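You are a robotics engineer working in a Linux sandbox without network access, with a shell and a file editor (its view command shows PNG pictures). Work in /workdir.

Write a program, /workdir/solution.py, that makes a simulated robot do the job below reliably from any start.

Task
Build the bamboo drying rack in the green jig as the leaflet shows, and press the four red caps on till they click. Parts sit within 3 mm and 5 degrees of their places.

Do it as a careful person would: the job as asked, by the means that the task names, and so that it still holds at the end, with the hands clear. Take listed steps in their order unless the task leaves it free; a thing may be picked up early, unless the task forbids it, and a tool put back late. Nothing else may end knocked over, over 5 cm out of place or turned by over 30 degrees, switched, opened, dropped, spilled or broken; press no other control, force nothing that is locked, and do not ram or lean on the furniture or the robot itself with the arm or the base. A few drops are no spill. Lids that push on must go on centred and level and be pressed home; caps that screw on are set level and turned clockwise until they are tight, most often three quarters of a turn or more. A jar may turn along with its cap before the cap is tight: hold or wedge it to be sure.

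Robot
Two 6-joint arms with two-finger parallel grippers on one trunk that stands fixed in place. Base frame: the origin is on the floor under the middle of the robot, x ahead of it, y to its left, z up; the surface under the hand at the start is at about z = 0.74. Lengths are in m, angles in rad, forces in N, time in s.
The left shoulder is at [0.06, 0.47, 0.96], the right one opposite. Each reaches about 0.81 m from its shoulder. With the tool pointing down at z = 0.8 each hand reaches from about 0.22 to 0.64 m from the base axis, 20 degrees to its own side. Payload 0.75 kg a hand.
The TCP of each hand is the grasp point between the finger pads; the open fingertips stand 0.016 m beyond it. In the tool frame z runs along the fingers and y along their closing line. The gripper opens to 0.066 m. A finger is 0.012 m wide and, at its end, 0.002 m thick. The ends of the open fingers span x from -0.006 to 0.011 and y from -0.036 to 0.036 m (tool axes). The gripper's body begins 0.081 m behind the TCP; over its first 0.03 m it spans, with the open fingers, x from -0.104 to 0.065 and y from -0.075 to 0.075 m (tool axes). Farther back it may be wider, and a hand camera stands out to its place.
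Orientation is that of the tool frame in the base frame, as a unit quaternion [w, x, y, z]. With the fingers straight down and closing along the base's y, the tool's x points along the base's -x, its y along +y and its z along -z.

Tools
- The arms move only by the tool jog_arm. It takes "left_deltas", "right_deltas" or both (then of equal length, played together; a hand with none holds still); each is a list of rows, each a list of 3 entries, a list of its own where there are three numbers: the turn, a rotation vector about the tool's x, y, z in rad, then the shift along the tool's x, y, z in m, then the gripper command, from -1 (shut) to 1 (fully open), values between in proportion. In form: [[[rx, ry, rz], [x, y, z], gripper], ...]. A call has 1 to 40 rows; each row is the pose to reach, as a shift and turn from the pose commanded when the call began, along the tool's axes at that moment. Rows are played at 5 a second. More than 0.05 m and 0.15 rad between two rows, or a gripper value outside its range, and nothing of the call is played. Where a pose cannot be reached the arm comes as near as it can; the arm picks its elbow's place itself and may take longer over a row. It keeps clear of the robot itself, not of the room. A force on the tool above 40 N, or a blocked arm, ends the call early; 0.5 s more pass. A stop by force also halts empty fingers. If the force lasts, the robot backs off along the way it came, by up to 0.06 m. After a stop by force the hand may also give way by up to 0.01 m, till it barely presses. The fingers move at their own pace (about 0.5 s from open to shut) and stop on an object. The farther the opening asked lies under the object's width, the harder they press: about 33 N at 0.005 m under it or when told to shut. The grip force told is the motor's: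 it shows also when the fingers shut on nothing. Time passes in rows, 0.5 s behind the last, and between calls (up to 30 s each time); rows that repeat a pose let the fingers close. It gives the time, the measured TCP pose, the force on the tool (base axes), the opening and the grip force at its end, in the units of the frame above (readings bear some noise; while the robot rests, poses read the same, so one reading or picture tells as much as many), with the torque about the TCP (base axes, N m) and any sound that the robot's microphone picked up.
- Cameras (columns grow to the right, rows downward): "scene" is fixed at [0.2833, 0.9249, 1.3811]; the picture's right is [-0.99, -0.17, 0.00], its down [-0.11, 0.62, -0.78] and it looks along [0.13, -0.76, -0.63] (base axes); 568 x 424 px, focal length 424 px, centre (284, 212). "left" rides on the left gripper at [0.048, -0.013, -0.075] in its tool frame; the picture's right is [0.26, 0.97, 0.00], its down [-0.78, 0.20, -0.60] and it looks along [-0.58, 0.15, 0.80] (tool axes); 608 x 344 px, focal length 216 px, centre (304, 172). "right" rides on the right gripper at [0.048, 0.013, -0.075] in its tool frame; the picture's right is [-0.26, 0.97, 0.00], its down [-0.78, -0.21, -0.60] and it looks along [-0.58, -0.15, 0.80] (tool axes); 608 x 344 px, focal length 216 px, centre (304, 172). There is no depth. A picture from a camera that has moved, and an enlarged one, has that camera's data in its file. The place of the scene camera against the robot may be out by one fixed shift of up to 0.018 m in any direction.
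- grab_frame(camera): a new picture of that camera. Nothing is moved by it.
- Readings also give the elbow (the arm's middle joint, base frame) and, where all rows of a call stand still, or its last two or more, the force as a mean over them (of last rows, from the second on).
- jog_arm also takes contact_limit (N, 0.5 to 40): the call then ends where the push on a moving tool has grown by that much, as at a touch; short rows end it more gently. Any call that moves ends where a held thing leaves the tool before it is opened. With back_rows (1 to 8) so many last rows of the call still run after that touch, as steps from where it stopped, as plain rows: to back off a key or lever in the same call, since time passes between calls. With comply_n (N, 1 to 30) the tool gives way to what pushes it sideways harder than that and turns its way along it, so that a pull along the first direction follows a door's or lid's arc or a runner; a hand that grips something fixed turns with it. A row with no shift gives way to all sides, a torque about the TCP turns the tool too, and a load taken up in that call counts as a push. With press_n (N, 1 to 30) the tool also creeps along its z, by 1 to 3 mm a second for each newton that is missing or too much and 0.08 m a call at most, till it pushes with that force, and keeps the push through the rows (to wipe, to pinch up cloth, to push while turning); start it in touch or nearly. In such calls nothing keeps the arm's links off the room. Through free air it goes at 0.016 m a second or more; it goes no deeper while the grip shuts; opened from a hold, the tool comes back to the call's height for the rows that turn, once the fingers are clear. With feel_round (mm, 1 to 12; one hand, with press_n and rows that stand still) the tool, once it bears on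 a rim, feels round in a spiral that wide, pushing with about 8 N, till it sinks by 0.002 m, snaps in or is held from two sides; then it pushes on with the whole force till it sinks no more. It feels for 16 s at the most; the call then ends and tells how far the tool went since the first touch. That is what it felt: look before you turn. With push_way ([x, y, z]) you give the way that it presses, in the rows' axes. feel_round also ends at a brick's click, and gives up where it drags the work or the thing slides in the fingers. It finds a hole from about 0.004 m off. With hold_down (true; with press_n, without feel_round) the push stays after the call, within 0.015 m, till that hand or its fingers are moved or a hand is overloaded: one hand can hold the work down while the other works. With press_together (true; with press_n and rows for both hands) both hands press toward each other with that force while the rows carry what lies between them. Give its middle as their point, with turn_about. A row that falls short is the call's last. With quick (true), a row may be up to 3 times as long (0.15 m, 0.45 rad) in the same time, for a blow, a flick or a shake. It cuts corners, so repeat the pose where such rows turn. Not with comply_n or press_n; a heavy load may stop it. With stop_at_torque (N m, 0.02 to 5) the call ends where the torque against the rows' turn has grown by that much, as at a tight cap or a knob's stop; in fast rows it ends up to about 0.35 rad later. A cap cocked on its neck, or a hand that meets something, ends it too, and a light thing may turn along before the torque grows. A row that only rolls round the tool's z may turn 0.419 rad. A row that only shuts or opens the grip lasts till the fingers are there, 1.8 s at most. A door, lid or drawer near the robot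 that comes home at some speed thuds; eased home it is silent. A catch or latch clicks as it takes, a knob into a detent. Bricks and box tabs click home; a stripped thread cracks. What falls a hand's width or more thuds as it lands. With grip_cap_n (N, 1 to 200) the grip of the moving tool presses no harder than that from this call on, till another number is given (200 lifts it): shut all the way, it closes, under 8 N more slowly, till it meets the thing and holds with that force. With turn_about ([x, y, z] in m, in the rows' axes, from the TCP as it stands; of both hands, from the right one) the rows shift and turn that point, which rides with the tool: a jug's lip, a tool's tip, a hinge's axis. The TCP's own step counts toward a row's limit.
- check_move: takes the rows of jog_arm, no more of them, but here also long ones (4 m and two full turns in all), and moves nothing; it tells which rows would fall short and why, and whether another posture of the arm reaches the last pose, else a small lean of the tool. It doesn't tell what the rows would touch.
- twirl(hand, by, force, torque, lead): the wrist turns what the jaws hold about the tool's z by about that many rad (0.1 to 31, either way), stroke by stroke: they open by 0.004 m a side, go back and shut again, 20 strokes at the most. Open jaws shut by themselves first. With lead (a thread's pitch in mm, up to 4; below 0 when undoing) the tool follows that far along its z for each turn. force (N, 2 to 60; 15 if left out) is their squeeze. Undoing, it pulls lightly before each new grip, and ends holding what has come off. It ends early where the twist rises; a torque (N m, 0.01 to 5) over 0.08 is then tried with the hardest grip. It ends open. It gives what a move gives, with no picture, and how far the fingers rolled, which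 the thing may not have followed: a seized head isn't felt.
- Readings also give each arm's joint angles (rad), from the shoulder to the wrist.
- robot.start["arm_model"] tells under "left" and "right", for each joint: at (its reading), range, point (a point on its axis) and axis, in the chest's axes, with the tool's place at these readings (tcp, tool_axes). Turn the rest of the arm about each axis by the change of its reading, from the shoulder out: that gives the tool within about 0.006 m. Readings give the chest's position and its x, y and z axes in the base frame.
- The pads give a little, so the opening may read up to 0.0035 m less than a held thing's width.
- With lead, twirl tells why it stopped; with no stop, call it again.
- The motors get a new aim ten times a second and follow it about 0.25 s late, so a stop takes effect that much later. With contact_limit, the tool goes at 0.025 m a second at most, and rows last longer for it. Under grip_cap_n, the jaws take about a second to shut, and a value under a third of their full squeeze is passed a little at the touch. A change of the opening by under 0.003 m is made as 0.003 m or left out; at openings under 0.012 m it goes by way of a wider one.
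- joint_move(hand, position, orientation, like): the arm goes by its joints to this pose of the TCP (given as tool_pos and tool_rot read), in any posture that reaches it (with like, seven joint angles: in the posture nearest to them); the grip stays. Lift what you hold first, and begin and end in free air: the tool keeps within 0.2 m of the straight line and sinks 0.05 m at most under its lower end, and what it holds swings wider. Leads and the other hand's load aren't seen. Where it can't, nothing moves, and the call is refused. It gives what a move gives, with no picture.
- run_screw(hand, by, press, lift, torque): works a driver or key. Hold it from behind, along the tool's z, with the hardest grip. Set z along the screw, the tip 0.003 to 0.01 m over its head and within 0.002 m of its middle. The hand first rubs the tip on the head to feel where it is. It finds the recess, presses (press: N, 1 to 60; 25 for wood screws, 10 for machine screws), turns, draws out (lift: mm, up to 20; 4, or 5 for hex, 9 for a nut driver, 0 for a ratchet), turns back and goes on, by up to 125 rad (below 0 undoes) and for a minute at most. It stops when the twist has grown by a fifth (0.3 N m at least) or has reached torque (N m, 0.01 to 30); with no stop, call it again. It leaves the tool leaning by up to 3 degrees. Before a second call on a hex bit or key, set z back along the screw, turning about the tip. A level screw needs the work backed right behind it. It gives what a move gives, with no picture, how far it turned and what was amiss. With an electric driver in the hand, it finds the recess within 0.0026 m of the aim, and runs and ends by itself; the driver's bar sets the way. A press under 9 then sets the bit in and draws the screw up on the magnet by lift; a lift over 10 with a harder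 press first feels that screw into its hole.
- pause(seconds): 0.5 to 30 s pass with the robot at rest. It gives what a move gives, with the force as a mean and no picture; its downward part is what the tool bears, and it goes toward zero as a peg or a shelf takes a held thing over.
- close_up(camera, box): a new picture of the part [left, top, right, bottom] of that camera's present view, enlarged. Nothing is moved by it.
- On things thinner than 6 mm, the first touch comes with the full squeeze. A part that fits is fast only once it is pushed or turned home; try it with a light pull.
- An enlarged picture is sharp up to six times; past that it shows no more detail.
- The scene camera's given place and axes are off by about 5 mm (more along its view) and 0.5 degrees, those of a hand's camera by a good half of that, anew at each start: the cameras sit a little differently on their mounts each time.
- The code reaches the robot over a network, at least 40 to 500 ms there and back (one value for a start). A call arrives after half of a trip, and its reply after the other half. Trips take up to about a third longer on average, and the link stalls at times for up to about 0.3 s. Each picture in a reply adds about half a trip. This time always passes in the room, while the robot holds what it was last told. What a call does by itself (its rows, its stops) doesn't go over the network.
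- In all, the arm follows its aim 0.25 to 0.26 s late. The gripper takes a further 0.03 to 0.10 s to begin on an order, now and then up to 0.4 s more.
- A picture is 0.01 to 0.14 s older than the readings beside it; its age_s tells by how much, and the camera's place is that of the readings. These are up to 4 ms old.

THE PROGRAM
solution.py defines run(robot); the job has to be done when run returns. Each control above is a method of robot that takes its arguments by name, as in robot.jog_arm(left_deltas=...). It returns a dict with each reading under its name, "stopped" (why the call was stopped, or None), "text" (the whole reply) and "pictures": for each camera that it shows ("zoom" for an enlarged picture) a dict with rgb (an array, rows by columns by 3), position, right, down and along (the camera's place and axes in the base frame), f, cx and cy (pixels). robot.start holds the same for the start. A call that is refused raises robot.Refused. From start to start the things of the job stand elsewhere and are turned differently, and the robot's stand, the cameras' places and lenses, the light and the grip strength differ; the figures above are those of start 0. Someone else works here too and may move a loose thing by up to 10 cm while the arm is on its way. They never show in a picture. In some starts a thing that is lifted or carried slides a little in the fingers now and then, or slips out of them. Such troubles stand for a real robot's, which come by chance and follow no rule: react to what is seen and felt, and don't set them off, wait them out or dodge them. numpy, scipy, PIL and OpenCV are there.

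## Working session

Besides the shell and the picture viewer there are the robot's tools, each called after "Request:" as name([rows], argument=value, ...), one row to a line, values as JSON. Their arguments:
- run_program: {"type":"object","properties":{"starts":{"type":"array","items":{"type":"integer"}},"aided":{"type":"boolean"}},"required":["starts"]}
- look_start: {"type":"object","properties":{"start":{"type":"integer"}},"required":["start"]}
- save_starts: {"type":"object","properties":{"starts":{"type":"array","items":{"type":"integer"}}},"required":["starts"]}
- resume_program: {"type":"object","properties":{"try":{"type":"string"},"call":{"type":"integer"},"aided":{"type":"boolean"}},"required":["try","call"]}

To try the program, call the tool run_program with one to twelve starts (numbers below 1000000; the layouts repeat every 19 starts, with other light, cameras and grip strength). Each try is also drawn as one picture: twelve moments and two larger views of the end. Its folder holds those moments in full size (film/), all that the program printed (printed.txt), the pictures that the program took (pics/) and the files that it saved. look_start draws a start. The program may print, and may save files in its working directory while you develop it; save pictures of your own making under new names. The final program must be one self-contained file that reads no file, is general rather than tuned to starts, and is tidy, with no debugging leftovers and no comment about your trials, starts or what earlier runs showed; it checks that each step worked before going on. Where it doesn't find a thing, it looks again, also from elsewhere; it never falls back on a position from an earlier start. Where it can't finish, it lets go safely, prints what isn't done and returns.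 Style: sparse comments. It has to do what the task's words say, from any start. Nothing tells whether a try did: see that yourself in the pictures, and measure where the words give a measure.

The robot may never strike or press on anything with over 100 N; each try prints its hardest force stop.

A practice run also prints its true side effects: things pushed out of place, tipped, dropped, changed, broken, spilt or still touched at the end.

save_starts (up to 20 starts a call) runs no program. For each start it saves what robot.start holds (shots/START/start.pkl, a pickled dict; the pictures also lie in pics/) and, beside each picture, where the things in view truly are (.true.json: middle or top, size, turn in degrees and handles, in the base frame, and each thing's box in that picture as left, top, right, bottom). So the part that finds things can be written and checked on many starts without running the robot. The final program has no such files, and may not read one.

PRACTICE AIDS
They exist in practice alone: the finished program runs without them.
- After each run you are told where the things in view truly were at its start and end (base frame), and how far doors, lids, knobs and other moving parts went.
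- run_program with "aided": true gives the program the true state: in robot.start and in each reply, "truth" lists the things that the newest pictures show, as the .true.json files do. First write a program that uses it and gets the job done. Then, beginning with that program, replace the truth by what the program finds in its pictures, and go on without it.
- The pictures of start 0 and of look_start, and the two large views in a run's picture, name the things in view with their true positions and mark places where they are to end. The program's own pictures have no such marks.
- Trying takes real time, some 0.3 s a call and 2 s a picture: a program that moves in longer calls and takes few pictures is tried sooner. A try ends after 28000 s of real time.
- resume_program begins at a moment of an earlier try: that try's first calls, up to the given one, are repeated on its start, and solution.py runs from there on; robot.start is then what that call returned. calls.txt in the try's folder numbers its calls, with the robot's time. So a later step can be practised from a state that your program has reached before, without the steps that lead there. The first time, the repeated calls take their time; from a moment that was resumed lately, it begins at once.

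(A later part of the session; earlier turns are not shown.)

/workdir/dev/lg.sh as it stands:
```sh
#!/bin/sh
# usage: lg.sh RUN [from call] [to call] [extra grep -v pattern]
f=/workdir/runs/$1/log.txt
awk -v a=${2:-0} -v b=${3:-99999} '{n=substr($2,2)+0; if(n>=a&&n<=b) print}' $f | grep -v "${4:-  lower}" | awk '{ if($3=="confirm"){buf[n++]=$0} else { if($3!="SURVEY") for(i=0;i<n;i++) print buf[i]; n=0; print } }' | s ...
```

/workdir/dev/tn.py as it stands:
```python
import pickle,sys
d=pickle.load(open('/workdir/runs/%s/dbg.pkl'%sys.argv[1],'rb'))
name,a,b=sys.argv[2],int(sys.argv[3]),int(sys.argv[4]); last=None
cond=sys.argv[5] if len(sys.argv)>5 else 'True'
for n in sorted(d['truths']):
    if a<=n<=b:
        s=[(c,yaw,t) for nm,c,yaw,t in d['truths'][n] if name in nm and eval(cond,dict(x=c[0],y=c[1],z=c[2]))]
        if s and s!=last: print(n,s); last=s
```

```bash
cd /workdir; dev/lg.sh 035_start29 598 662 | grep -v hollow | cut -c1-170; python dev/tn.py 035_start29 slat 598 710 'y<-0.25 or z>0.79 or (y<0 and z<0.755)' | awk 'NR%3==1' | cut -c1-120
```

```text
#600 confirm slat fit 276 [411.2 122.1 777.5] yaw -0.6 roll 0.0 pitch 0.0 share 0.99 shown 1.00 colour 0.98
#600 VERIFY slat True [0.4 -0.4 -0.1] yaw -0.0 roll 0.0 pitch 0.0
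#605 confirm slat fit 284 [414.8 -297.6 747.1] yaw -7.5 roll 12.6 pitch -1.8 share 0.96 shown 1.00 colour 0.56
#605 WAY relay slat [414.8 -297.6 747.1] yaw -7.5 roll 12.6 pitch -1.8 right cost 3.3 lean 5 at [-1. 0. 17.5] open 0.044 -> [422.7 -56.4 752.8] yaw -0.6 roll 0.0 pitch 0.
#607 pregrasp fit 285 [-0.4 -1.3 1. ] mm [-1.1 0.1 0.9] deg share 0.61 shown 0.00 colour 0.23
#617 picked slat gap 22.8
#621 in_hand fit 286 [1.4 0.9 -1.7] mm [0.1 0.7 0.2] deg share 0.22 n 16
#621 try 5 fit 287 [-1. 4. -1.9] mm [0.7 -2.9 0. ] deg share 0.54 n 34
#621 LOOSE 5 fit 287 [-1. 4. -1.9] mm [0.7 -2.9 0. ] deg share 0.54 n 34
#621 try 10 fit 288 [0.4 0.6 -8.6] mm [-0.7 -3.1 -0.2] deg share 0.43 n 32
#621 try 10 fit 289 [0.6 0.6 -8.5] mm [-0.8 -3.5 0.1] deg share 0.47 n 35
#621 try 10 fit 290 [-1.4 0.6 -8.2] mm [-0.5 -3.2 0.1] deg share 0.47 n 35
#643 confirm slat fit 293 [470.4 -57.4 753.6] yaw -0.7 roll -1.2 pitch -4.7 share 0.61 shown 0.85 colour 0.80
#643 WAY direct slat [470.4 -57.4 753.6] yaw -0.7 roll -1.2 pitch -4.7 right cost 5.0 lean 40 at [-28.7 0. 17.1] open 0.044 -> [410.5 79.9 777.9] yaw -1.6 roll 0.0 pitch 
#646 pregrasp fit 297 [0. 0.8 1.1] mm [-0.5 0.1 0. ] deg share 0.77 shown 0.00 colour 0.90
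#656 picked slat gap 23.0
#660 in_hand fit 298 [-0. -0.4 0.8] mm [-0.3 -0.8 -0.4] deg share 0.14 n 11
#660 try 1 fit 299 [2.1 2.1 0.8] mm [0.7 -3.9 -0.5] deg share 0.27 n 18
#660 LOOSE 1 fit 299 [2.1 2.1 0.8] mm [0.7 -3.9 -0.5] deg share 0.27 n 18
#660 try 10 fit 300 [-22.5 1.6 -2.4] mm [-0.8 -4.3 -0.2] deg share 0.27 n 19
#660 try 10 fit 301 [-16.6 1.9 -1.2] mm [-0.6 -5.4 0.3] deg share 0.30 n 21
#660 try 10 fit 302 [-22.3 1.5 -2.5] mm [-0.6 -4.3 -0.2] deg share 0.29 n 20
#660 PRINT Trouble: a slat has shifted in the hand.
598 [([0.417, -0.298, 0.751], -7.0, 17)]
608 [([0.496, -0.309, 0.744], -6.0, 0)]
619 [([0.496, -0.306, 0.835], -7.0, 1)]
636 [([0.506, -0.056, 0.753], 0.0, 5)]
658 [([0.504, -0.055, 0.828], -2.0, 6)]
661 [([0.508, -0.053, 0.798], -2.0, 4)]
```

```bash
cd /workdir; wc -l dev/src/*; ls; cat dev/build.sh
```

```text
   105 dev/src/a_geom.py
   235 dev/src/b_arm.py
   164 dev/src/c_shapes.py
    40 dev/src/d_colour.py
   270 dev/src/e_vision.py
   208 dev/src/e_world.py
   177 dev/src/f_calib.py
   149 dev/src/g_bench.py
   244 dev/src/h_plan.py
   551 dev/src/i_build.py
  2143 total
__pycache__
dev
pics
runs
shots
solution.py
start0
#!/bin/sh
cd /workdir && cat dev/src/*.py dev/tail.py > solution.py && sed -i "s/^LIMIT=2500/LIMIT=${1:-2500}/" solution.py && python -m py_compile solution.py
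```

```bash
cd /workdir; cat dev/src/a_geom.py dev/src/b_arm.py
```

```text
"""Builds the bamboo drying rack: feet, rails, slats, cover strips, caps."""
from collections import Counter, namedtuple
from contextlib import suppress
from functools import lru_cache
from itertools import cycle

import cv2
import numpy as np
from numpy.linalg import norm
from scipy.optimize import least_squares

MM = 1e-3
DEG = np.pi / 180
DOWN = np.diag([-1.0, 1.0, -1.0])
HANDS = ("left", "right")


class Trouble(Exception):
    """A step went wrong and can be tried again."""


class Missing(Exception):
    """The job cannot go on."""


# ---------------------------------------------------------------- geometry

def rot(v):
    return cv2.Rodrigues(np.asarray(v, float))[0]


def rotvec(R):
    s = np.array([R[2, 1] - R[1, 2], R[0, 2] - R[2, 0], R[1, 0] - R[0, 1]]) / 2
    angle = np.arctan2(norm(s), (np.trace(R) - 1) / 2)
    if angle > 3:
        return cv2.Rodrigues(np.ascontiguousarray(R))[0].ravel()
    return s / np.sinc(angle / np.pi)


def rx(a):
    return rot([a, 0, 0])


def ry(a):
    return rot([0, a, 0])


def rz(a):
    return rot([0, 0, a])


def pose(R=None, p=(0, 0, 0)):
    T = np.eye(4)
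    T[:3, 3] = p
    if R is not None:
        T[:3, :3] = R
    return T


def shift(x=0.0, y=0.0, z=0.0):
    return pose(None, (x, y, z))


def twist(v):
    return pose(rot(v[3:]), v[:3])


def untwist(T):
    return np.r_[T[:3, 3], rotvec(T[:3, :3])]


def moved(T, v):
    """The pose shifted along, and turned on the spot about, the base's axes."""
    return pose(rot(v[3:]) @ T[:3, :3], T[:3, 3] + v[:3])


def inv(T):
    return pose(T[:3, :3].T, -T[:3, :3].T @ T[:3, 3])


def apply(T, P):
    return np.asarray(P) @ T[:3, :3].T + T[:3, 3]


def square(R):
    u, _, v = np.linalg.svd(R)
    return u @ v


def quat_matrix(q):
    v = np.array(q[1:], float)
    return rot(v / max(norm(v), 1e-12) * 2 * np.arctan2(norm(v), q[0]))


def heading(T):
    return np.arctan2(T[1, 0], T[0, 0])


def wrap(a):
    return (a + np.pi) % (2 * np.pi) - np.pi


def unit(v):
    return v / (norm(v, axis=-1, keepdims=True) + 1e-12)


# ---------------------------------------------------------------- arms

JOINTS = [0, 1, 3, 4, 5, 6]
OPEN = 0.066
STIFFNESS = np.array([43, 265, 227, 10, 37, 10])
FRICTION = np.array([0, 0.007, 0.007, 0, 0.002, 0])
# The range used of each joint (elbow up, wrist bent down), and the margins kept from its two ends.
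USED = np.array([(-9, 9), (-9, 9), (0.15, 9), (-1.6, 1.6), (0.08, 9), (-9, 9)])
MARGINS = np.array([(0.1, 0.1), (0.1, 0.03), (0.15, 0.12), (0.15, 0.15), (0.14, 0.12), (0.1, 0.1)])
# Joint offsets, sag per joint torque, camera mount: expected value and spread.
CAL_MEAN = np.r_[np.zeros(6), np.array([0.02, 0.02, 0.1, 0.15]) * DEG, np.zeros(6)]
CAL_SPREAD = np.r_[np.array([0.7, 0.7, 0.7, 2, 2.5, 5]) * DEG, np.array([0.04, 0.04, 0.2, 0.2]) * DEG,
                   [3 * MM] * 3, [0.35 * DEG] * 3]


class Arm:
    """One arm. Poses are true ones: the readings, corrected by the calibration."""

    def __init__(self, robot, hand):
        start = robot.start
        model = start["arm_model"][hand]
        chest = pose(np.array(start["chest axes"]).T, start["chest position"])
        self.robot, self.hand = robot, hand
        self.side = 1 if hand == "left" else -1
        self.q0 = np.array(model["at"])[JOINTS]
        self.limits = np.clip(np.array(model["range"])[JOINTS], USED[:, :1], USED[:, 1:])
        self.points = apply(chest, np.array(model["point"])[JOINTS])
        self.axes = unit(np.array(model["axis"])[JOINTS] @ chest[:3, :3].T)
        self.tool0 = pose(square(chest[:3, :3] @ np.array(model["tool_axes"]).T), apply(chest, model["tcp"]))
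        self.shoulder = self.points[1]
        self.wrist = apply(inv(self.tool0), self.points[4])
        self.span = norm(self.points[2] - self.points[1]) + norm(self.points[4] - self.points[2])
        self.mount = inv(self.tool0) @ camera_pose(start["pictures"][hand])
        self.cal = CAL_MEAN.copy()
        self.opening = OPEN
        self.heard = ""
        self.tint = None
        self.trail = np.zeros(6)
        self.read(start)
        self.command = self.fk(self.q)

    def chain(self, q):
        T, points, axes = np.eye(4), [], []
        for point, axis, angle in zip(self.points, self.axes, q - self.q0):
            points.append(T[:3, :3] @ point + T[:3, 3])
            axes.append(T[:3, :3] @ axis)
            R = rot(axis * angle)
            T = T @ pose(R, point - R @ point)
        return T @ self.tool0, np.array(points), np.array(axes)

    def fk(self, q):
        return self.chain(q)[0]

    def linearise(self, q, goal):
        T, points, axes = self.chain(q)
        J = np.vstack([np.cross(axes, T[:3, 3] - points).T, axes.T])
        return J, np.r_[goal[:3, 3] - T[:3, 3], rotvec(goal[:3, :3] @ T[:3, :3].T)]

    def solve(self, goal, q):
        for _ in range(30):
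            J, e = self.linearise(q, goal)
            if np.abs(e).max() < 1e-6:
                break
            step = np.linalg.solve(J.T @ J + 1e-6 * np.eye(6), J.T @ e)
            q = q + step * min(1, 0.4 / np.abs(step).max())
        return q, np.abs(e).max() < 1e-4

    def stretch(self, T):
        return norm(apply(T, self.wrist) - self.shoulder)

    def effort(self, T):
        """How awkward the tool poses are; infinite where they, or the poses above them, are out of reach."""
        out = T[..., :3, :3] @ self.wrist + T[..., :3, 3] - self.shoulder
        level = norm(out[..., :2], axis=-1)
        stretch = np.hypot(level, np.maximum(np.abs(out[..., 2]), np.abs(out[..., 2] + 0.08)))
        aside = np.abs(wrap(np.arctan2(-T[..., 1, 0], -T[..., 0, 0]) - np.arctan2(out[..., 1], out[..., 0])))
        forearm = np.arctan2(out[..., 2], level) - np.arccos(np.minimum(norm(out, axis=-1) / self.span, 1))
        bent = (T[..., :2, 2] * out[..., :2]).sum(-1) / level * np.sin(forearm) - T[..., 2, 2] * np.cos(forearm)
        cost = (np.maximum(stretch - 0.53, 0) / 0.045) ** 2 + (aside / 2.2) ** 4 + np.maximum(0.3 - bent, 0) / 0.1
        return np.where((stretch < self.span - 0.013) & (level > 0.21) & (aside < 2.8) & (bent > 0.05), cost, np.inf)

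    def posture(self, T, care=1.0):
        """Joint angles that keep that share of the margins, or None."""
        if not 0.2 < self.stretch(T) < self.span - 0.004 - 0.004 * care:
            return None
        w, w0 = apply(T, self.wrist) - self.shoulder, self.points[4] - self.shoulder
        swing = wrap(np.arctan2(w[1], w[0]) - np.arctan2(w0[1], w0[0]))
        q = self.q0.copy()
        q[0] += swing * self.axes[0, 2]
        q[5] = wrap(q[5] + (heading(T) - heading(self.tool0) - swing) * np.sign(self.axes[5, 2]))
        q, found = self.solve(T, q)
        q[5] = wrap(q[5])
        room = ((q - self.cal[:6])[:, None] - self.limits) * [1, -1]
        return q if found and (room > care * MARGINS).all() else None

    def raised(self, T, height):
        """The pose above T at that height, or as near to it as the arm reaches."""
        out = unit((T[:3, 3] - self.shoulder) * [1, 1, 0])
        for aside in (0, -0.01, 0.01, -0.02, 0.02, -0.04, 0.04):
            above = shift(*out[:2] * aside, height - T[2, 3]) @ T
            if self.posture(above) is not None:
                return above
        return T

    def load(self, q):
        """Rough gravity torque on the four joints that sag."""
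        T, points, axes = self.chain(q)
        torque = np.zeros(6)
        for at, weight, last in (((points[1] + points[2]) / 2, 7.8, 2), ((points[2] + points[4]) / 2, 6.9, 3),
                                 ((points[4] + T[:3, 3]) / 2, 8.8, 6)):
            torque[:last] += (axes * np.cross(at - points, [0, 0, -weight])).sum(1)[:last]
        return torque[1:5]

    def bend(self, load, cal):
        return cal[:6] + np.r_[0, cal[6:10] * load, 0]

    def true_tool(self, q):
        return self.fk(q + self.bend(self.load(q), self.cal))

    def lens(self, cal=None):
        return self.mount @ twist((self.cal if cal is None else cal)[10:])

    @property
    def tool(self):
        return self.true_tool(self.q)

    @property
    def lag(self):
        """How far the tool stands above its command."""
        return self.fk(self.q)[2, 3] - self.command[2, 3]

    def read(self, reply):
        h = self.hand
        q = np.array(reply[h + "_joint angles"])[JOINTS]
        J, e = self.linearise(q, pose(quat_matrix(reply[h + "_tool_rot"]), reply[h + "_tool_pos"]))
        w = np.repeat([1e-4, 7e-4], 3) ** -2
        self.q = q + np.linalg.solve(J.T @ (J * w[:, None]) + np.eye(6) / 8e-4 ** 2, J.T @ (w * e))
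        self.gap = reply[h + "_finger_gap"]
        self.force = np.array(reply[h + "_wrist_force"])
        self.heard += " ".join(line for line in reply["text"].splitlines() if line.startswith(("sound", "heard")))

    def play(self, path, **options):
        """Plays motor poses as rows."""
        for i in range(0, len(path), 40):
            grip = float(np.clip(2 * self.opening / OPEN - 1, -1, 1))
            steps = [untwist(inv(self.command) @ T).round(7) for T in path[i:i + 40]]
            rows = [[s[3:].tolist(), s[:3].tolist(), grip] for s in steps]
            reply = self.robot.jog_arm(**{self.hand + "_deltas": rows}, **options)
            self.read(reply)
            trace("jog", self, reply)
            self.command = self.command @ twist(steps[-1])
            astray = norm(rotvec(self.command[:3, :3].T @ self.fk(self.q)[:3, :3])) > 0.3
            if reply["stopped"] or astray or "out of reach" in reply["text"]:
                trace("short", self, reply, path)
                self.command = self.fk(self.q)
                raise Trouble(f"the {self.hand} arm stopped" if reply["stopped"] else "a pose is out of reach")
        trace("played", self, reply, path)

    def motor_pose(self, T, force=(0, 0, 0)):
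        """The pose to command so that the tool stands at T and pushes with that force."""
        q = self.posture(T, -0.3)
        if q is None:
            raise Trouble("a pose is out of reach")
        q = q - self.bend(self.load(q), self.cal) + force @ self.linearise(q, T)[0][:3] / STIFFNESS
        return self.fk(q), q

    def between(self, A, B, spin, n):
        """Poses on the way: the wrist swings round the shoulder while the tool keeps its tilt and height."""
        a, b = apply(A, self.wrist) - self.shoulder, apply(B, self.wrist) - self.shoulder
        swing = wrap(np.arctan2(b[1], b[0]) - np.arctan2(a[1], a[0]))
        rest = rotvec(rz(-spin) @ B[:3, :3] @ A[:3, :3].T)
        most = max(norm(a), norm(b), self.span - 0.015)
        path = []
        for t in np.arange(1, n + 1) / n:
            R = rz(t * spin) @ rot(t * rest) @ A[:3, :3]
            out = rz(t * swing) @ (a + t * (rz(-swing) @ b - a))
            out[2] = A[2, 3] + t * (B[2, 3] - A[2, 3]) + R[2] @ self.wrist - self.shoulder[2]
            out[:2] *= min(1, np.sqrt(most ** 2 - out[2] ** 2) / norm(out[:2]))
            path.append(pose(R, self.shoulder + out - R @ self.wrist))
        return path

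    def route(self, goals, pace):
        path, A, qa = [], self.command, self.q
        for goal in goals:
            B, qb = self.motor_pose(goal)
            spin = (qb - qa)[[0, 5]] @ np.sign(self.axes[[0, 5], 2])
            spin += wrap(heading(B) - heading(A) - spin)
            rough = [A] + self.between(A, B, spin, 12)
            steps = np.array([untwist(inv(S) @ T) for S, T in zip(rough, rough[1:])])
            rows = max(norm(steps[:, :3], axis=1).max() / pace, norm(steps[:, 3:], axis=1).max() / min(0.125, 5 * pace))
            path += self.between(A, B, spin, int(12 * rows) + 1)
            A, qa = B, qb
        return path

    def move(self, *goals, pace=0.03):
        path = self.route(goals, pace)
        self.play(path + path[-1:])

    def nudge(self, step, turn=(0, 0, 0), rows=1):
        self.play([moved(self.command, np.r_[step, turn] * t) for t in np.arange(1, rows + 1) / rows])

    def friction(self):
        return FRICTION + [0, 0.0007 * self.load(self.q)[0], 0, 0, 0, 0]

    def note_trail(self, before):
        """Learns, from a free step that began at these angles, how far the joints stand off their command."""
        step = self.q - before
        trail = self.solve(self.command, self.q)[0] - self.q - np.sign(step) * self.friction()
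        self.trail += 0.7 * (trail - self.trail) * ((np.abs(step) > 7e-4) | (FRICTION == 0))

    def take_up(self, way=(0, 0, 0)):
        """Sheds all load and takes up the joints' friction, so that the tool sets off straight along the way."""
        turns = np.linalg.solve(self.linearise(self.q, self.command)[0], np.r_[way, 0, 0, 0])
        self.glide(self.fk(self.q + self.trail + np.sign(turns) * self.friction()), (0.5, 1, 1))

    def glide(self, B, shares):
        self.play([self.command @ twist(untwist(inv(self.command) @ B) * t) for t in shares])

    def yielding(self, force):
        """The shift and turn of the command that make the tool push with that force."""
        J = self.linearise(self.q, self.command)[0]
        return J @ (force @ J[:3] / STIFFNESS)

    def set_fingers(self, opening, **options):
        self.opening = opening
        self.play([self.command] * 3, **options)

    def picture(self, box=None):
        if box is None:
            reply = self.robot.grab_frame(camera=self.hand)
        else:
            reply = self.robot.close_up(camera=self.hand, box=[int(v) for v in box])
        return View(next(iter(reply["pictures"].values())), self)
```

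```bash
cd /workdir; cat dev/src/c_shapes.py dev/src/d_colour.py dev/src/e_vision.py
```

```text
# ---------------------------------------------------------------- shapes

TABLE, PLATE, WALL, FOOT, RAIL, PALE, COVER, CAP, FINGER, DOWEL, OTHER = range(11)
SHADED = 16
HALF_WIDTH = 0.012
DOWEL_X, HOLE_X, NOTCH_PITCH = 0.075, 0.122, 0.042
PLATE_HEIGHT = 0.012


def box(xs, ys, zs, material):
    lo, hi = np.sort(np.array([xs, ys, zs]) * MM, axis=1).T
    return lo, hi, material


def circle(x, radius, z, n=24):
    a = np.arange(n) * 2 * np.pi / n
    out = np.c_[np.cos(a), np.sin(a), 0 * a]
    return out * radius + [x, 0, z], np.cross([0, 0, 1], out)


class Shape:
    """Boxes and upright pins (x, radius, bottom, top, rounding of the top, material); the origin is under the middle."""

    def __init__(self, name, boxes=(), pins=(), holes=(), nodes=(), step=3 * MM):
        self.name, self.pins = name, pins
        self.lo, self.hi, self.materials = (np.array([b[k] for b in boxes]) for k in range(3))
        if boxes:
            self.length, self.height = 2 * self.hi[:, 0].max(), self.hi[:, 2].max()
            self.material = boxes[0][2]
        else:
            self.length, self.height, self.material = 2 * pins[0][1], pins[0][3], pins[0][5]
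        edges = [self.box_edge(lo, hi, axis, a, b, step)
                 for lo, hi, _ in boxes for axis in range(3) for a in (0, 1) for b in (0, 1)]
        edges += [circle(x, r, z0, 40) for x, r, z0, *_ in pins if not boxes]
        self.edges = [np.vstack(e) for e in zip(*edges)]
        ends = [(x + s * r, s * r, z) for x, r, z0, z1, _, _ in pins for s, z in ((-1, z0), (1, z1))]
        ends = np.array(ends + [corner for b in boxes for corner in b[:2]])
        self.bounds = np.array([ends.min(0), ends.max(0)])
        self.core = np.array([(x, y, min(self.height, 0.018) - 0.001) for y in (-0.004, 0.004)
                              for x in np.linspace(-0.5, 0.5, 20) * (self.length - 0.012)])
        self.pegs = np.array([(x, 0, z) for x, _, z0, z1, _, _ in pins if boxes
                              for z in np.linspace(z0 + 0.015, z1 - 0.004, 4)]).reshape(-1, 3)
        across = np.linspace(-9 * MM, 9 * MM, 10)
        self.holes = [circle(x, 4.8 * MM, self.height) for x in holes]
        self.nodes = [(np.c_[x + 0 * across, across, self.height + 0 * across], np.tile([0.0, 1, 0], (10, 1)))
                      for x in nodes]

    @staticmethod
    def box_edge(lo, hi, axis, a, b, step):
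        size = hi[axis] - lo[axis]
        n = max(2, int(size / (step if size > 0.03 else step / 1.5)))
        P = np.empty((n, 3))
        P[:, axis] = lo[axis] + size * (np.arange(n) + 0.5) / n
        P[:, (axis + 1) % 3] = (lo, hi)[a][(axis + 1) % 3]
        P[:, (axis + 2) % 3] = (lo, hi)[b][(axis + 2) % 3]
        return P, np.tile(np.eye(3)[axis], (n, 1))

    def outline(self, eye):
        """Edge points with their directions, as seen from the eye."""
        edges = [self.edges]
        for x, r, z0, z1, rounding, _ in self.pins:
            to_eye = eye - [x, 0, z1 - rounding]
            slant = np.arccos(min(1, r / norm(to_eye[:2])))
            turns = np.arctan2(to_eye[1], to_eye[0]) + np.linspace(slant, 2 * np.pi - slant, int(r / 0.00036))
            out = np.c_[np.cos(turns), np.sin(turns), 0 * turns]
            rise = np.linspace(z0 + MM, z1 - rounding, 12)[:, None] * [0, 0, 1] + [x, 0, 0]
            edges += [(rise + r * side, np.tile([0.0, 0, 1], (len(rise), 1))) for side in out[[0, -1]]]
            away, above = out @ to_eye - (r - rounding), to_eye[2]
            up = np.arctan2(above, away) - np.arccos(np.minimum(rounding / np.hypot(away, above), 1))
            crest = out * (r - rounding + rounding * np.cos(up))[:, None] + [x, 0, z1 - rounding]
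            crest[:, 2] += rounding * np.sin(up)
            edges.append((crest, unit(np.gradient(crest, axis=0))))
        return [np.vstack(e) for e in zip(*edges)]

    def may_hit(self, eye, rays):
        with np.errstate(divide="ignore", invalid="ignore"):
            a, b = (self.bounds[:, None] - eye) / rays
        return np.maximum(a, b).min(1) >= np.minimum(a, b).max(1)

    def cast(self, eye, rays, up):
        """Depth and material of the first hit of each ray, and whether that is a steep face, which lies in shade."""
        depths, shaded, materials = [], [], list(self.materials)
        with np.errstate(divide="ignore", invalid="ignore"):
            if materials:
                a, b = (self.lo - eye) / rays[:, None], (self.hi - eye) / rays[:, None]
                entry = np.minimum(a, b)
                near, far = entry.max(2), np.maximum(a, b).min(2)
                depths = list(np.where((far >= near) & (near > 0), near, np.inf).T)
                shaded = list(np.take_along_axis(-np.sign(rays) * up < 0.55, entry.argmax(2), 1).T)
            for x, r, z0, z1, rounding, material in self.pins:
                depths.append(pin_depth(eye - [x, 0, z0], rays, r, z1 - z0, rounding))
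                shaded.append(np.zeros(len(rays), bool))
                materials.append(material)
        first, each = np.argmin(depths, axis=0), np.arange(len(rays))
        return np.array(depths)[first, each], np.array(materials)[first], np.array(shaded)[first, each]

    def distance(self, P):
        """Signed distance of each point to the shape."""
        gaps = []
        if len(self.materials):
            d = np.maximum(self.lo - P[:, None], P[:, None] - self.hi)
            gaps = list((norm(np.maximum(d, 0), axis=2) + np.minimum(d.max(2), 0)).T)
        for x, r, z0, z1, _, _ in self.pins:
            d = np.c_[np.hypot(P[:, 0] - x, P[:, 1]) - r, np.maximum(z0 - P[:, 2], P[:, 2] - z1)]
            gaps.append(norm(np.maximum(d, 0), axis=1) + np.minimum(d.max(1), 0))
        return np.min(gaps, axis=0)


def pin_depth(eye, rays, radius, height, rounding):
    a, b = (rays[:, :2] ** 2).sum(1), rays[:, :2] @ eye[:2]
    root = np.sqrt(b * b - a * (eye[:2] @ eye[:2] - radius ** 2))
    c, d = -eye[2] / rays[:, 2], (height - eye[2]) / rays[:, 2]
    near, far = np.maximum((-b - root) / a, np.minimum(c, d)), np.minimum((-b + root) / a, np.maximum(c, d))
    depth = np.where((far >= near) & (near > 0), near, np.inf)
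    open_rays = np.flatnonzero(np.isfinite(depth))
    for _ in range(8):
        P = eye + rays[open_rays] * depth[open_rays, None]
        beyond = np.maximum(1 - (radius - rounding) / norm(P[:, :2], axis=1, keepdims=True), 0)
        out = np.c_[P[:, :2] * beyond, np.maximum(P[:, 2] - height + rounding, 0)]
        gap, closing = norm(out, axis=1) - rounding, -(unit(out) * rays[open_rays]).sum(1)
        depth[open_rays] += np.where(gap < 1e-6, 0, np.where(closing > 0, gap / closing, np.inf))
        open_rays = open_rays[(gap >= 1e-6) & (closing > 0)]
    return depth


def jig_shape():
    boxes = [box((-114.7, 114.7), (-154.7, 154.7), (-12, 0), PLATE)]
    for s in (-1, 1):
        for y in (-122, 122):
            boxes.append(box((s * 100.8, s * 106.8), (y - 18.8, y + 18.8), (0, 6), WALL))
            boxes += [box((s * 45, s * 100.8), (y + t * 12.8, y + t * 18.8), (0, 6), WALL) for t in (-1, 1)]
    return Shape("jig", boxes, step=4 * MM)


def rail_shape():
    edges = [-140] + [42 * k + s * 12.8 for k in range(-2, 3) for s in (-1, 1)] + [140]
    teeth = [box(edges[i:i + 2], (-12, 12), (8, 16), RAIL) for i in range(0, 12, 2)]
    return Shape("rail", [box((-140, 140), (-12, 12), (0, 8), RAIL)] + teeth, holes=(-HOLE_X, HOLE_X))


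JIG = jig_shape()
SHAPES = {
    "foot": Shape("foot", [box((-100, 100), (-12, 12), (0, 18), FOOT)],
                  [(x, 0.004, 0.018, 0.054, 0.003, DOWEL) for x in (-DOWEL_X, DOWEL_X)]),
    "rail": rail_shape(),
    "slat": Shape("slat", [box((-100, 100), (-12, 12), (0, 8), PALE)], nodes=(-0.035, 0.035)),
    "cover": Shape("cover", [box((-140, 140), (-12, 12), (0, 8), COVER)], holes=(-HOLE_X, HOLE_X), nodes=(-0.06, 0.06)),
    "cap": Shape("cap", pins=[(0, 0.0095, 0, 0.018, 0.002, CAP)]),
}
COUNTS = {"foot": 2, "rail": 2, "slat": 5, "cover": 2, "cap": 4}
THIN = ("slat", "cover")
# Where the parts belong in the jig's frame, in the leaflet's order.
SEATS = ([("foot", shift(y=y)) for y in (-HOLE_X, HOLE_X)]
         + [("rail", pose(rz(np.pi / 2), (x, 0, 0.018))) for x in (DOWEL_X, -DOWEL_X)]
         + [("slat", shift(0, k * NOTCH_PITCH, 0.026)) for k in (2, 1, 0, -1, -2)]
         + [("cover", pose(rz(np.pi / 2), (x, 0, 0.034))) for x in (DOWEL_X, -DOWEL_X)]
         + [("cap", shift(x, y, 0.042)) for y in (HOLE_X, -HOLE_X) for x in (DOWEL_X, -DOWEL_X)])

# Hulls of a finger's blade and knuckle in the tool frame, y counted from its pad.
FINGER_HULLS = [np.array(hull) * MM for hull in (
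    [(s * x, y, z) for s in (-1, 1) for x, y, z in ((6, 0, 16), (6, 2.5, 16), (15, 24, -24), (18, 1.5, -50))],
    [(x, y, z) for y in (2, 34) for x, z in ((-19, -48), (-22, -62), (14, -24), (21, -30), (26, -42), (24, -62))])]



# ---------------------------------------------------------------- colours

PLATE_COLOUR = np.array([0.75, 1, 0.77])
# Material; mean and spread of log red/green, log blue/green and log green; how the two ratios go together.
COLOURS = [
    (TABLE, (0.23, -0.29, 4.4), (0.02, 0.026, 0.4), -0.2),
    (TABLE, (0.26, -0.33, 4.2), (0.024, 0.03, 0.6), -0.4),
    (PLATE, (-0.27, -0.24, 4.7), (0.045, 0.025, 0.5), 0.5),
    (WALL, (0.19, -0.22, 4.1), (0.035, 0.035, 0.45), -0.4),
    (FOOT, (0.335, -0.42, 4.3), (0.034, 0.06, 0.45), -0.7),
    (RAIL, (0.26, -0.62, 4.7), (0.03, 0.09, 0.4), -0.6),
    (PALE, (0.19, -0.45, 4.9), (0.028, 0.045, 0.35), -0.6),
    (PALE, (0.1, -0.35, 5.42), (0.06, 0.07, 0.09), -0.8),
    (PALE, (0.02, -0.2, 5.55), (0.05, 0.1, 0.04), 0),
    (COVER, (-0.02, -0.63, 4.85), (0.028, 0.11, 0.4), 0.3),
    (CAP, (0.96, -0.21, 4.1), (0.16, 0.07, 0.5), 0),
    (CAP, (0.58, -0.1, 4.95), (0.13, 0.04, 0.16), -0.5),
    (FINGER, (0.03, -0.07, 3.7), (0.04, 0.05, 0.55), -0.4),
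]


def likeness(rgb, tint):
    """How likely each colour is to be each material; without a tint the colour cast is taken as unknown."""
    c = (rgb * (1 if tint is None else tint) + 8).astype(np.float32)
    light = np.log(c[..., 1])
    red, blue = np.log(c[..., 0]) - light, np.log(c[..., 2]) - light
    grain = (1.5 / c[..., 1]) ** 2 + (0.06 ** 2 if tint is None else 0)
    like = np.zeros(light.shape + (OTHER + 1,), np.float32)
    like[..., OTHER] = 4
    for material, mean, spread, link in COLOURS:
        a, b = red - mean[0], blue - mean[1]
        aa, bb, ab = spread[0] ** 2 + grain, spread[1] ** 2 + grain, link * spread[0] * spread[1]
        det = aa * bb - ab * ab
        far = (a * a * bb + b * b * aa - 2 * a * b * ab) / det + ((light - mean[2]) / spread[2]) ** 2
        like[..., material] += (1 + far / 7) ** -5 / np.sqrt(det) / spread[2]
    like /= like.sum(-1, keepdims=True)
    like[..., DOWEL] = like[..., PALE] + like[..., RAIL]
    return like

# ---------------------------------------------------------------- pictures

PLAIN = 0.04


def camera_pose(picture):
    return pose(square(np.array([picture["right"], picture["down"], picture["along"]]).T), picture["position"])


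def unhidden(lens, gap, f, centre, size):
    """The pixels that the fingers leave free."""
    free = np.ones(size[::-1], np.uint8)
    for side in (-1, 1):
        for hull in FINGER_HULLS:
            X = apply(inv(lens), (hull + [0, gap / 2, 0]) * [1, side, 1])
            outline = cv2.convexHull((f * X[:, :2] / np.maximum(X[:, 2:], 1e-3) + centre).astype(np.int32))
            cv2.fillConvexPoly(free, outline, 0)
            cv2.polylines(free, [outline], True, 0, int(2 + f / 70))
    return free


class View:
    """A picture with its camera's true pose and the pixels that the fingers leave free."""

    def __init__(self, picture, arm=None):
        self.rgb, self.arm = np.asarray(picture["rgb"]), arm
        self.f, self.centre = picture["f"], np.array([picture["cx"], picture["cy"]]) - 0.5
        self.size = np.array(self.rgb.shape[1::-1])
        self.T = camera_pose(picture)
        self.free = np.ones(self.rgb.shape[:2], np.uint8)
        if arm:
            self.q = arm.solve(self.T @ inv(arm.mount), arm.q)[0]
            self.load, self.gap = arm.load(self.q), arm.gap
            self.update()
        trace("view", self)

    def tool(self, cal=None):
        return self.arm.fk(self.q + self.arm.bend(self.load, self.arm.cal if cal is None else cal))

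    def update(self):
        self.T = self.tool() @ self.arm.lens()
        self.free = unhidden(self.arm.lens(), self.gap, self.f, self.centre, self.size)

    def likeness(self, rgb):
        return likeness(rgb, self.arm.tint if self.arm else None)

    def pixels(self, X):
        return self.f * X[..., :2] / np.maximum(X[..., 2:], 1e-3) + self.centre

    def project(self, P):
        return self.pixels(apply(inv(self.T), P))

    def rays(self, uv):
        return np.c_[(uv - self.centre) / self.f, np.ones(len(uv))] @ self.T[:3, :3].T

    def clear(self, uv):
        inside = ((uv >= 1) & (uv < self.size - 2)).all(-1)
        ij = np.where(inside[..., None], uv + 0.5, 0).astype(int)
        return inside & (self.free[ij[..., 1], ij[..., 0]] > 0)

    def shows(self, P):
        X = apply(inv(self.T), P)
        return self.clear(self.pixels(X)) & (X[..., 2] > 0.02)

    def colours(self, uv):
        return cv2.remap(self.rgb, uv.astype(np.float32), None, cv2.INTER_LINEAR,
                         borderMode=cv2.BORDER_REPLICATE).astype(np.float32)

    def cast(self, uv, things):
        """What each pixel should show: its depth, and its material plus SHADED on a steep face."""
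        rays = self.rays(uv)
        depth, face = np.full(len(uv), np.inf), np.full(len(uv), TABLE)
        for shape, T in things:
            eye, local = apply(inv(T), self.T[:3, 3]), rays @ T[:3, :3]
            near = np.flatnonzero(shape.may_hit(eye, local))
            if len(near):
                d, material, shaded = shape.cast(eye, local[near], T[2, :3])
                face[near] = np.where(d < depth[near], material + SHADED * shaded, face[near])
                depth[near] = np.minimum(d, depth[near])
        return depth, face


def visible(view, P, D, T, things):
    """Those edge points that show in the view, with their pixels and the normals there."""
    X = apply(inv(view.T) @ T, P)
    uv = view.pixels(X)
    keep = np.flatnonzero((X[:, 2] > 0.02) & view.clear(uv))
    keep = keep[view.cast(uv[keep], things)[0] > X[keep, 2] - 0.6 * MM]
    along = unit(view.project(apply(T, P[keep] + 1e-4 * D[keep])) - uv[keep])
    return P[keep], uv[keep], along[:, ::-1] * [-1, 1], view.f / X[keep, 2]


def profiles(view, uv, normal, reach):
    s = np.arange(-reach - 3, reach + 3.01, 0.5)
    grid = uv[:, None] + normal[:, None] * s[:, None]
    along = normal[:, None, ::-1] * [-1, 1]
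    return s[6:-6], sum(view.colours(grid + k * along) for k in (-1, 0, 1)) / 3, view.clear(grid)


def peaks(s, score, strength, least):
    """Where each row of the score is highest, refined on the strength."""
    rows = np.arange(len(score))
    crest = np.zeros(score.shape, bool)
    crest[:, 1:-1] = (strength[:, 1:-1] >= strength[:, :-2]) & (strength[:, 1:-1] >= strength[:, 2:])
    score = score * crest
    j = np.clip((score * np.exp(-0.5 * (s / s[-1]) ** 2)).argmax(1), 1, len(s) - 2)
    a, b, c = (strength[rows, j + k] for k in (-1, 0, 1))
    return s[j] + 0.25 * np.clip((a - c) / (a - 2 * b + c - 1e-6), -2, 2), score[rows, j] > least


def match_outline(view, shape, T, things, reach):
    P, uv, normal, scale = visible(view, *shape.outline(apply(inv(T), view.T[:3, 3])), T, things)
    if not len(P):
        return P, uv, normal, np.zeros(0, bool)
    pixels = int(np.clip(reach * np.median(scale), 3, 45))
    offsets = np.array([-pixels - 2.5, -2.5, -0.25, 0.25, 2.5, pixels + 2.5])
    probes = (uv + normal * offsets[:, None, None]).reshape(-1, 2)
    depth, face = (a.reshape(6, -1) for a in view.cast(probes, things))
    own = np.abs(depth - view.f / scale) < 0.7 * MM + 3 / scale
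    alone = view.cast(probes[2 * len(P):4 * len(P)], [(shape, T)])[0].reshape(2, -1)
    own[2:4] |= np.isfinite(alone) & (alone <= depth[2:4]) & np.isinf(alone[::-1])
    rank = own * (1 + (face < SHADED) + 2 * np.isin(face, (PLATE, PALE, DOWEL)))
    rank[(face == PLATE) & (shape is JIG)] = 5
    flip = rank[3] > rank[2]
    level = apply(inv(T), view.T[:3, 3] + view.rays(probes) * np.minimum(depth, 9).reshape(-1, 1))[:, 2].reshape(6, -1)
    face, level = np.where(flip, face[::-1], face), np.where(flip, level[::-1], level)
    normal = np.where(flip[:, None], -normal, normal)
    inner, outer = face[2], face[3]
    crease = outer == inner + SHADED
    keep = (inner != outer) & (face[1] == inner) & (rank[2:4].max(0) > 0) & (inner != TABLE)
    keep &= (inner < SHADED) | (face[0] == inner) & (outer != inner - SHADED)
    keep &= np.where(crease, level[3] < P[:, 2], face[4] % SHADED == outer % SHADED)
    keep &= view.clear(uv + 3 * normal) & view.clear(uv - 3 * normal)
    P, uv, normal, inner, crease = P[keep], uv[keep], normal[keep], inner[keep], crease[keep]
    if not len(P):
        return P, uv, normal, np.zeros(0, bool)
    s, colour, clear = profiles(view, uv, normal, pixels)
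    like = view.likeness(colour)
    mine = np.take_along_axis(like, inner[:, None, None] % SHADED, 2)[..., 0]
    light = np.log(colour[..., 1] + 10)
    slope = norm(colour[:, 8:-4] - colour[:, 4:-8], axis=2) / (norm(colour[:, 6:-6], axis=2) + 30)
    darker = np.clip((light[:, 1:-11] - light[:, 11:-1]) / 0.4, 0, 1) * crease[:, None]
    differs = np.maximum(1 - mine[:, 11:-1], darker) - like[:, 11:-1, FINGER]
    brown = like[:, 1:-11, [TABLE, FOOT, DOWEL]].sum(2) * np.isin(inner, (FOOT, DOWEL))[:, None]
    plain = 0.4 * np.minimum(brown, 1) * np.clip(slope / PLAIN - 1, 0, 1)
    fits = np.maximum(mine[:, 1:-11] * differs, plain) * clear[:, 1:-11] * clear[:, 11:-1]
    at, good = peaks(s, np.sqrt(slope) * fits * (fits > 0.15), slope, 0.04)
    use = good | (inner < SHADED)
    return P[use], (uv + normal * at[:, None])[use], normal[use], good[use]


def match_mark(view, mark, is_hole, T, things, reach):
    """Matches the rim of a hole or the dark line of a bamboo node."""
    P, uv, normal, scale = visible(view, *mark, T, things)
    if len(P) < 5 or scale.min() < 1200:
        return P[:0], uv[:0], normal[:0], np.zeros(0, bool)
    if is_hole:
        middle = view.project(apply(T, mark[0].mean(0)))
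        normal = normal * np.sign(((uv - middle) * normal).sum(1))[:, None]
    s, colour, clear = profiles(view, uv, normal, int(np.clip(reach * np.median(scale), 3, 20)))
    light = np.log(colour[..., 1] + 10)
    if is_hole:
        strength = light[:, 8:-4] - light[:, 4:-8]
        strength = strength * colour[:, 6:-6, 1] / colour[..., 1].max(1, keepdims=True).clip(1)
    else:
        light = cv2.GaussianBlur(light, (0, 0), max(0.8, np.median(scale) * 0.8 * MM), sigmaY=0.01)
        strength = np.minimum(light[:, :-12], light[:, 12:]) - light[:, 6:-6]
    at, good = peaks(s, strength * clear[:, 6:-6], strength, 0.08 if is_hole else 0.025)
    use = good | clear[:, len(s) // 2:len(s) // 2 + 13].all(1) & (not is_hole)
    return P[use], (uv + normal * at[:, None])[use], normal[use], good[use]


class Fit:
    """The pose of a shape that best explains some views, given a guess and its spread along the shape's axes.

    The spread is that of the pivot. Each camera may be off by the slack, and its edges may bleed a little.
    Riders move with the shape, others only hide it.
    """

    def __init__(self, shape, guess, views, spread, others=(), reaches=(6, 3, 1.5, 1), start=None,
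                 slack=0.01 * MM, riders=(), pivot=(0, 0, 0)):
        pieces = [(shape, np.eye(4))] + [(rider, inv(guess) @ T) for rider, T in riders]
        prior = np.diag(np.r_[spread, [slack, slack, slack, 0.4] * len(views)] ** -2)
        lever = np.eye(len(prior))
        lever[:3, 3:6] = np.cross(np.eye(3), pivot).T
        prior = lever.T @ prior @ lever
        self.T = guess if start is None else start
        errors = np.zeros((len(views), 4))
        for reach in np.array(reaches) * MM:
            matches = [self.match(view, pieces, shift(*error[:3]) @ self.T, list(others), reach)
                       for view, error in zip(views, errors)]
            for step in range(5):
                H, g = prior.copy(), -prior @ np.r_[untwist(inv(guess) @ self.T), errors.ravel()]
                self.support = 0
                for i, (view, (P, uv, normal, bleed, _)) in enumerate(zip(views, matches)):
                    M = inv(view.T) @ shift(*errors[i, :3]) @ self.T
                    X = apply(M, P)
                    miss = ((uv - view.pixels(X)) * normal).sum(1) - bleed * errors[i, 3]
                    scale = view.f / X[:, 2]
                    push = np.c_[normal, -(normal * X[:, :2]).sum(1) / X[:, 2]] * scale[:, None] @ M[:3, :3]
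                    J = np.zeros((len(P), len(prior)))
                    J[:, :6] = np.c_[push, np.cross(P, push)]
                    J[:, 6 + 4 * i:10 + 4 * i] = np.c_[push @ self.T[:3, :3].T, bleed]
                    noise = np.hypot(0.4, 0.15 * MM * scale)
                    width = np.maximum(1.5 * noise, reach * scale * 0.55 ** (step + 1))
                    w = 1 / (1 + (miss / width) ** 2) ** 2 / noise ** 2 / (1 + len(P) / 40)
                    H += J.T @ (J * w[:, None])
                    g += J.T @ (w * miss)
                    self.support += (np.abs(miss) < 2.5 * noise).sum()
                change = np.linalg.solve(H, g)
                self.T = self.T @ twist(change[:6])
                errors += change[6:].reshape(-1, 4)
        self.share = self.support / max(sum(m[4] for m in matches), 1)
        self.covariance = np.linalg.inv(H)[:6, :6]
        trace("fit", self, pieces, views, matches, errors)

    @staticmethod
    def match(view, pieces, T, others, reach):
        things, found = [(shape, T @ offset) for shape, offset in pieces], []
        for i, (shape, offset) in enumerate(pieces):
            everything = things + others
            kinds = [(match_outline(view, *things[i], everything, reach), 1)]
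            if reach < 6 * MM:
                kinds += [(match_mark(view, mark, True, things[i][1], everything, reach), -1) for mark in shape.holes]
                kinds += [(match_mark(view, mark, False, things[i][1], everything, reach), 0) for mark in shape.nodes]
            found += [(apply(offset, P), uv, normal, np.full(len(P), bleed), good) for (P, uv, normal, good), bleed in kinds]
        *columns, good = (np.concatenate(column) for column in zip(*found))
        return *(column[good] for column in columns), len(good)


class Chart:
    """What the views show on a level plane: the likeness to each material, cell by cell."""

    def __init__(self, corner, size, z, cell):
        self.corner, self.cell = np.array(corner), cell
        i, j = np.mgrid[:int(size[0] / cell), :int(size[1] / cell)]
        self.points = np.dstack([corner[0] + i * cell, corner[1] + j * cell, z + 0 * i])
        self.sum = np.zeros(i.shape + (OTHER + 1,), np.float32)
        self.weight = np.zeros(i.shape, np.float32)

    def add(self, view):
        X = apply(inv(view.T), self.points)
        uv = view.pixels(X)
        seen = view.clear(uv) & (X[..., 2] > 0.02)
        sight = view.T[:3, 3] - self.points[seen]
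        steep = np.clip(sight[:, 2] / norm(sight, axis=1), 0, 1)
        like = view.likeness(view.colours(uv)[seen])
        weight = (np.minimum(view.f / X[seen, 2] / 500, 2) * steep ** 2) ** 2 * (1 - 0.9 * like[:, FINGER])
        self.sum[seen] += like * weight[:, None]
        self.weight[seen] += weight

    def evidence(self, *materials):
        return (2 * self.sum[..., list(materials)].sum(2) - self.weight) / (self.weight + 0.01)

    def rectangles(self, evidence, length, width, rim, turns):
        """For each cell, the best match with a rectangle that has a rim of something else, and its heading."""
        n = int((np.hypot(length, width) / 2 + rim) / self.cell) + 2
        x, y = np.mgrid[-n:n + 1, -n:n + 1] * self.cell
        best, turned = np.full(evidence.shape, -9.0), np.zeros(evidence.shape)
        for a in turns:
            out = np.maximum(np.abs(x * np.cos(a) + y * np.sin(a)) - length / 2,
                             np.abs(y * np.cos(a) - x * np.sin(a)) - width / 2)
            inside, around = out < 0, (out > rim / 4) & (out < rim)
            kernel = (inside / inside.sum() - around / around.sum()).astype(np.float32) / 2
            score = cv2.filter2D(evidence, -1, kernel, borderType=cv2.BORDER_CONSTANT)
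            turned[score > best] = a
            best = np.maximum(best, score)
        return best, turned
```

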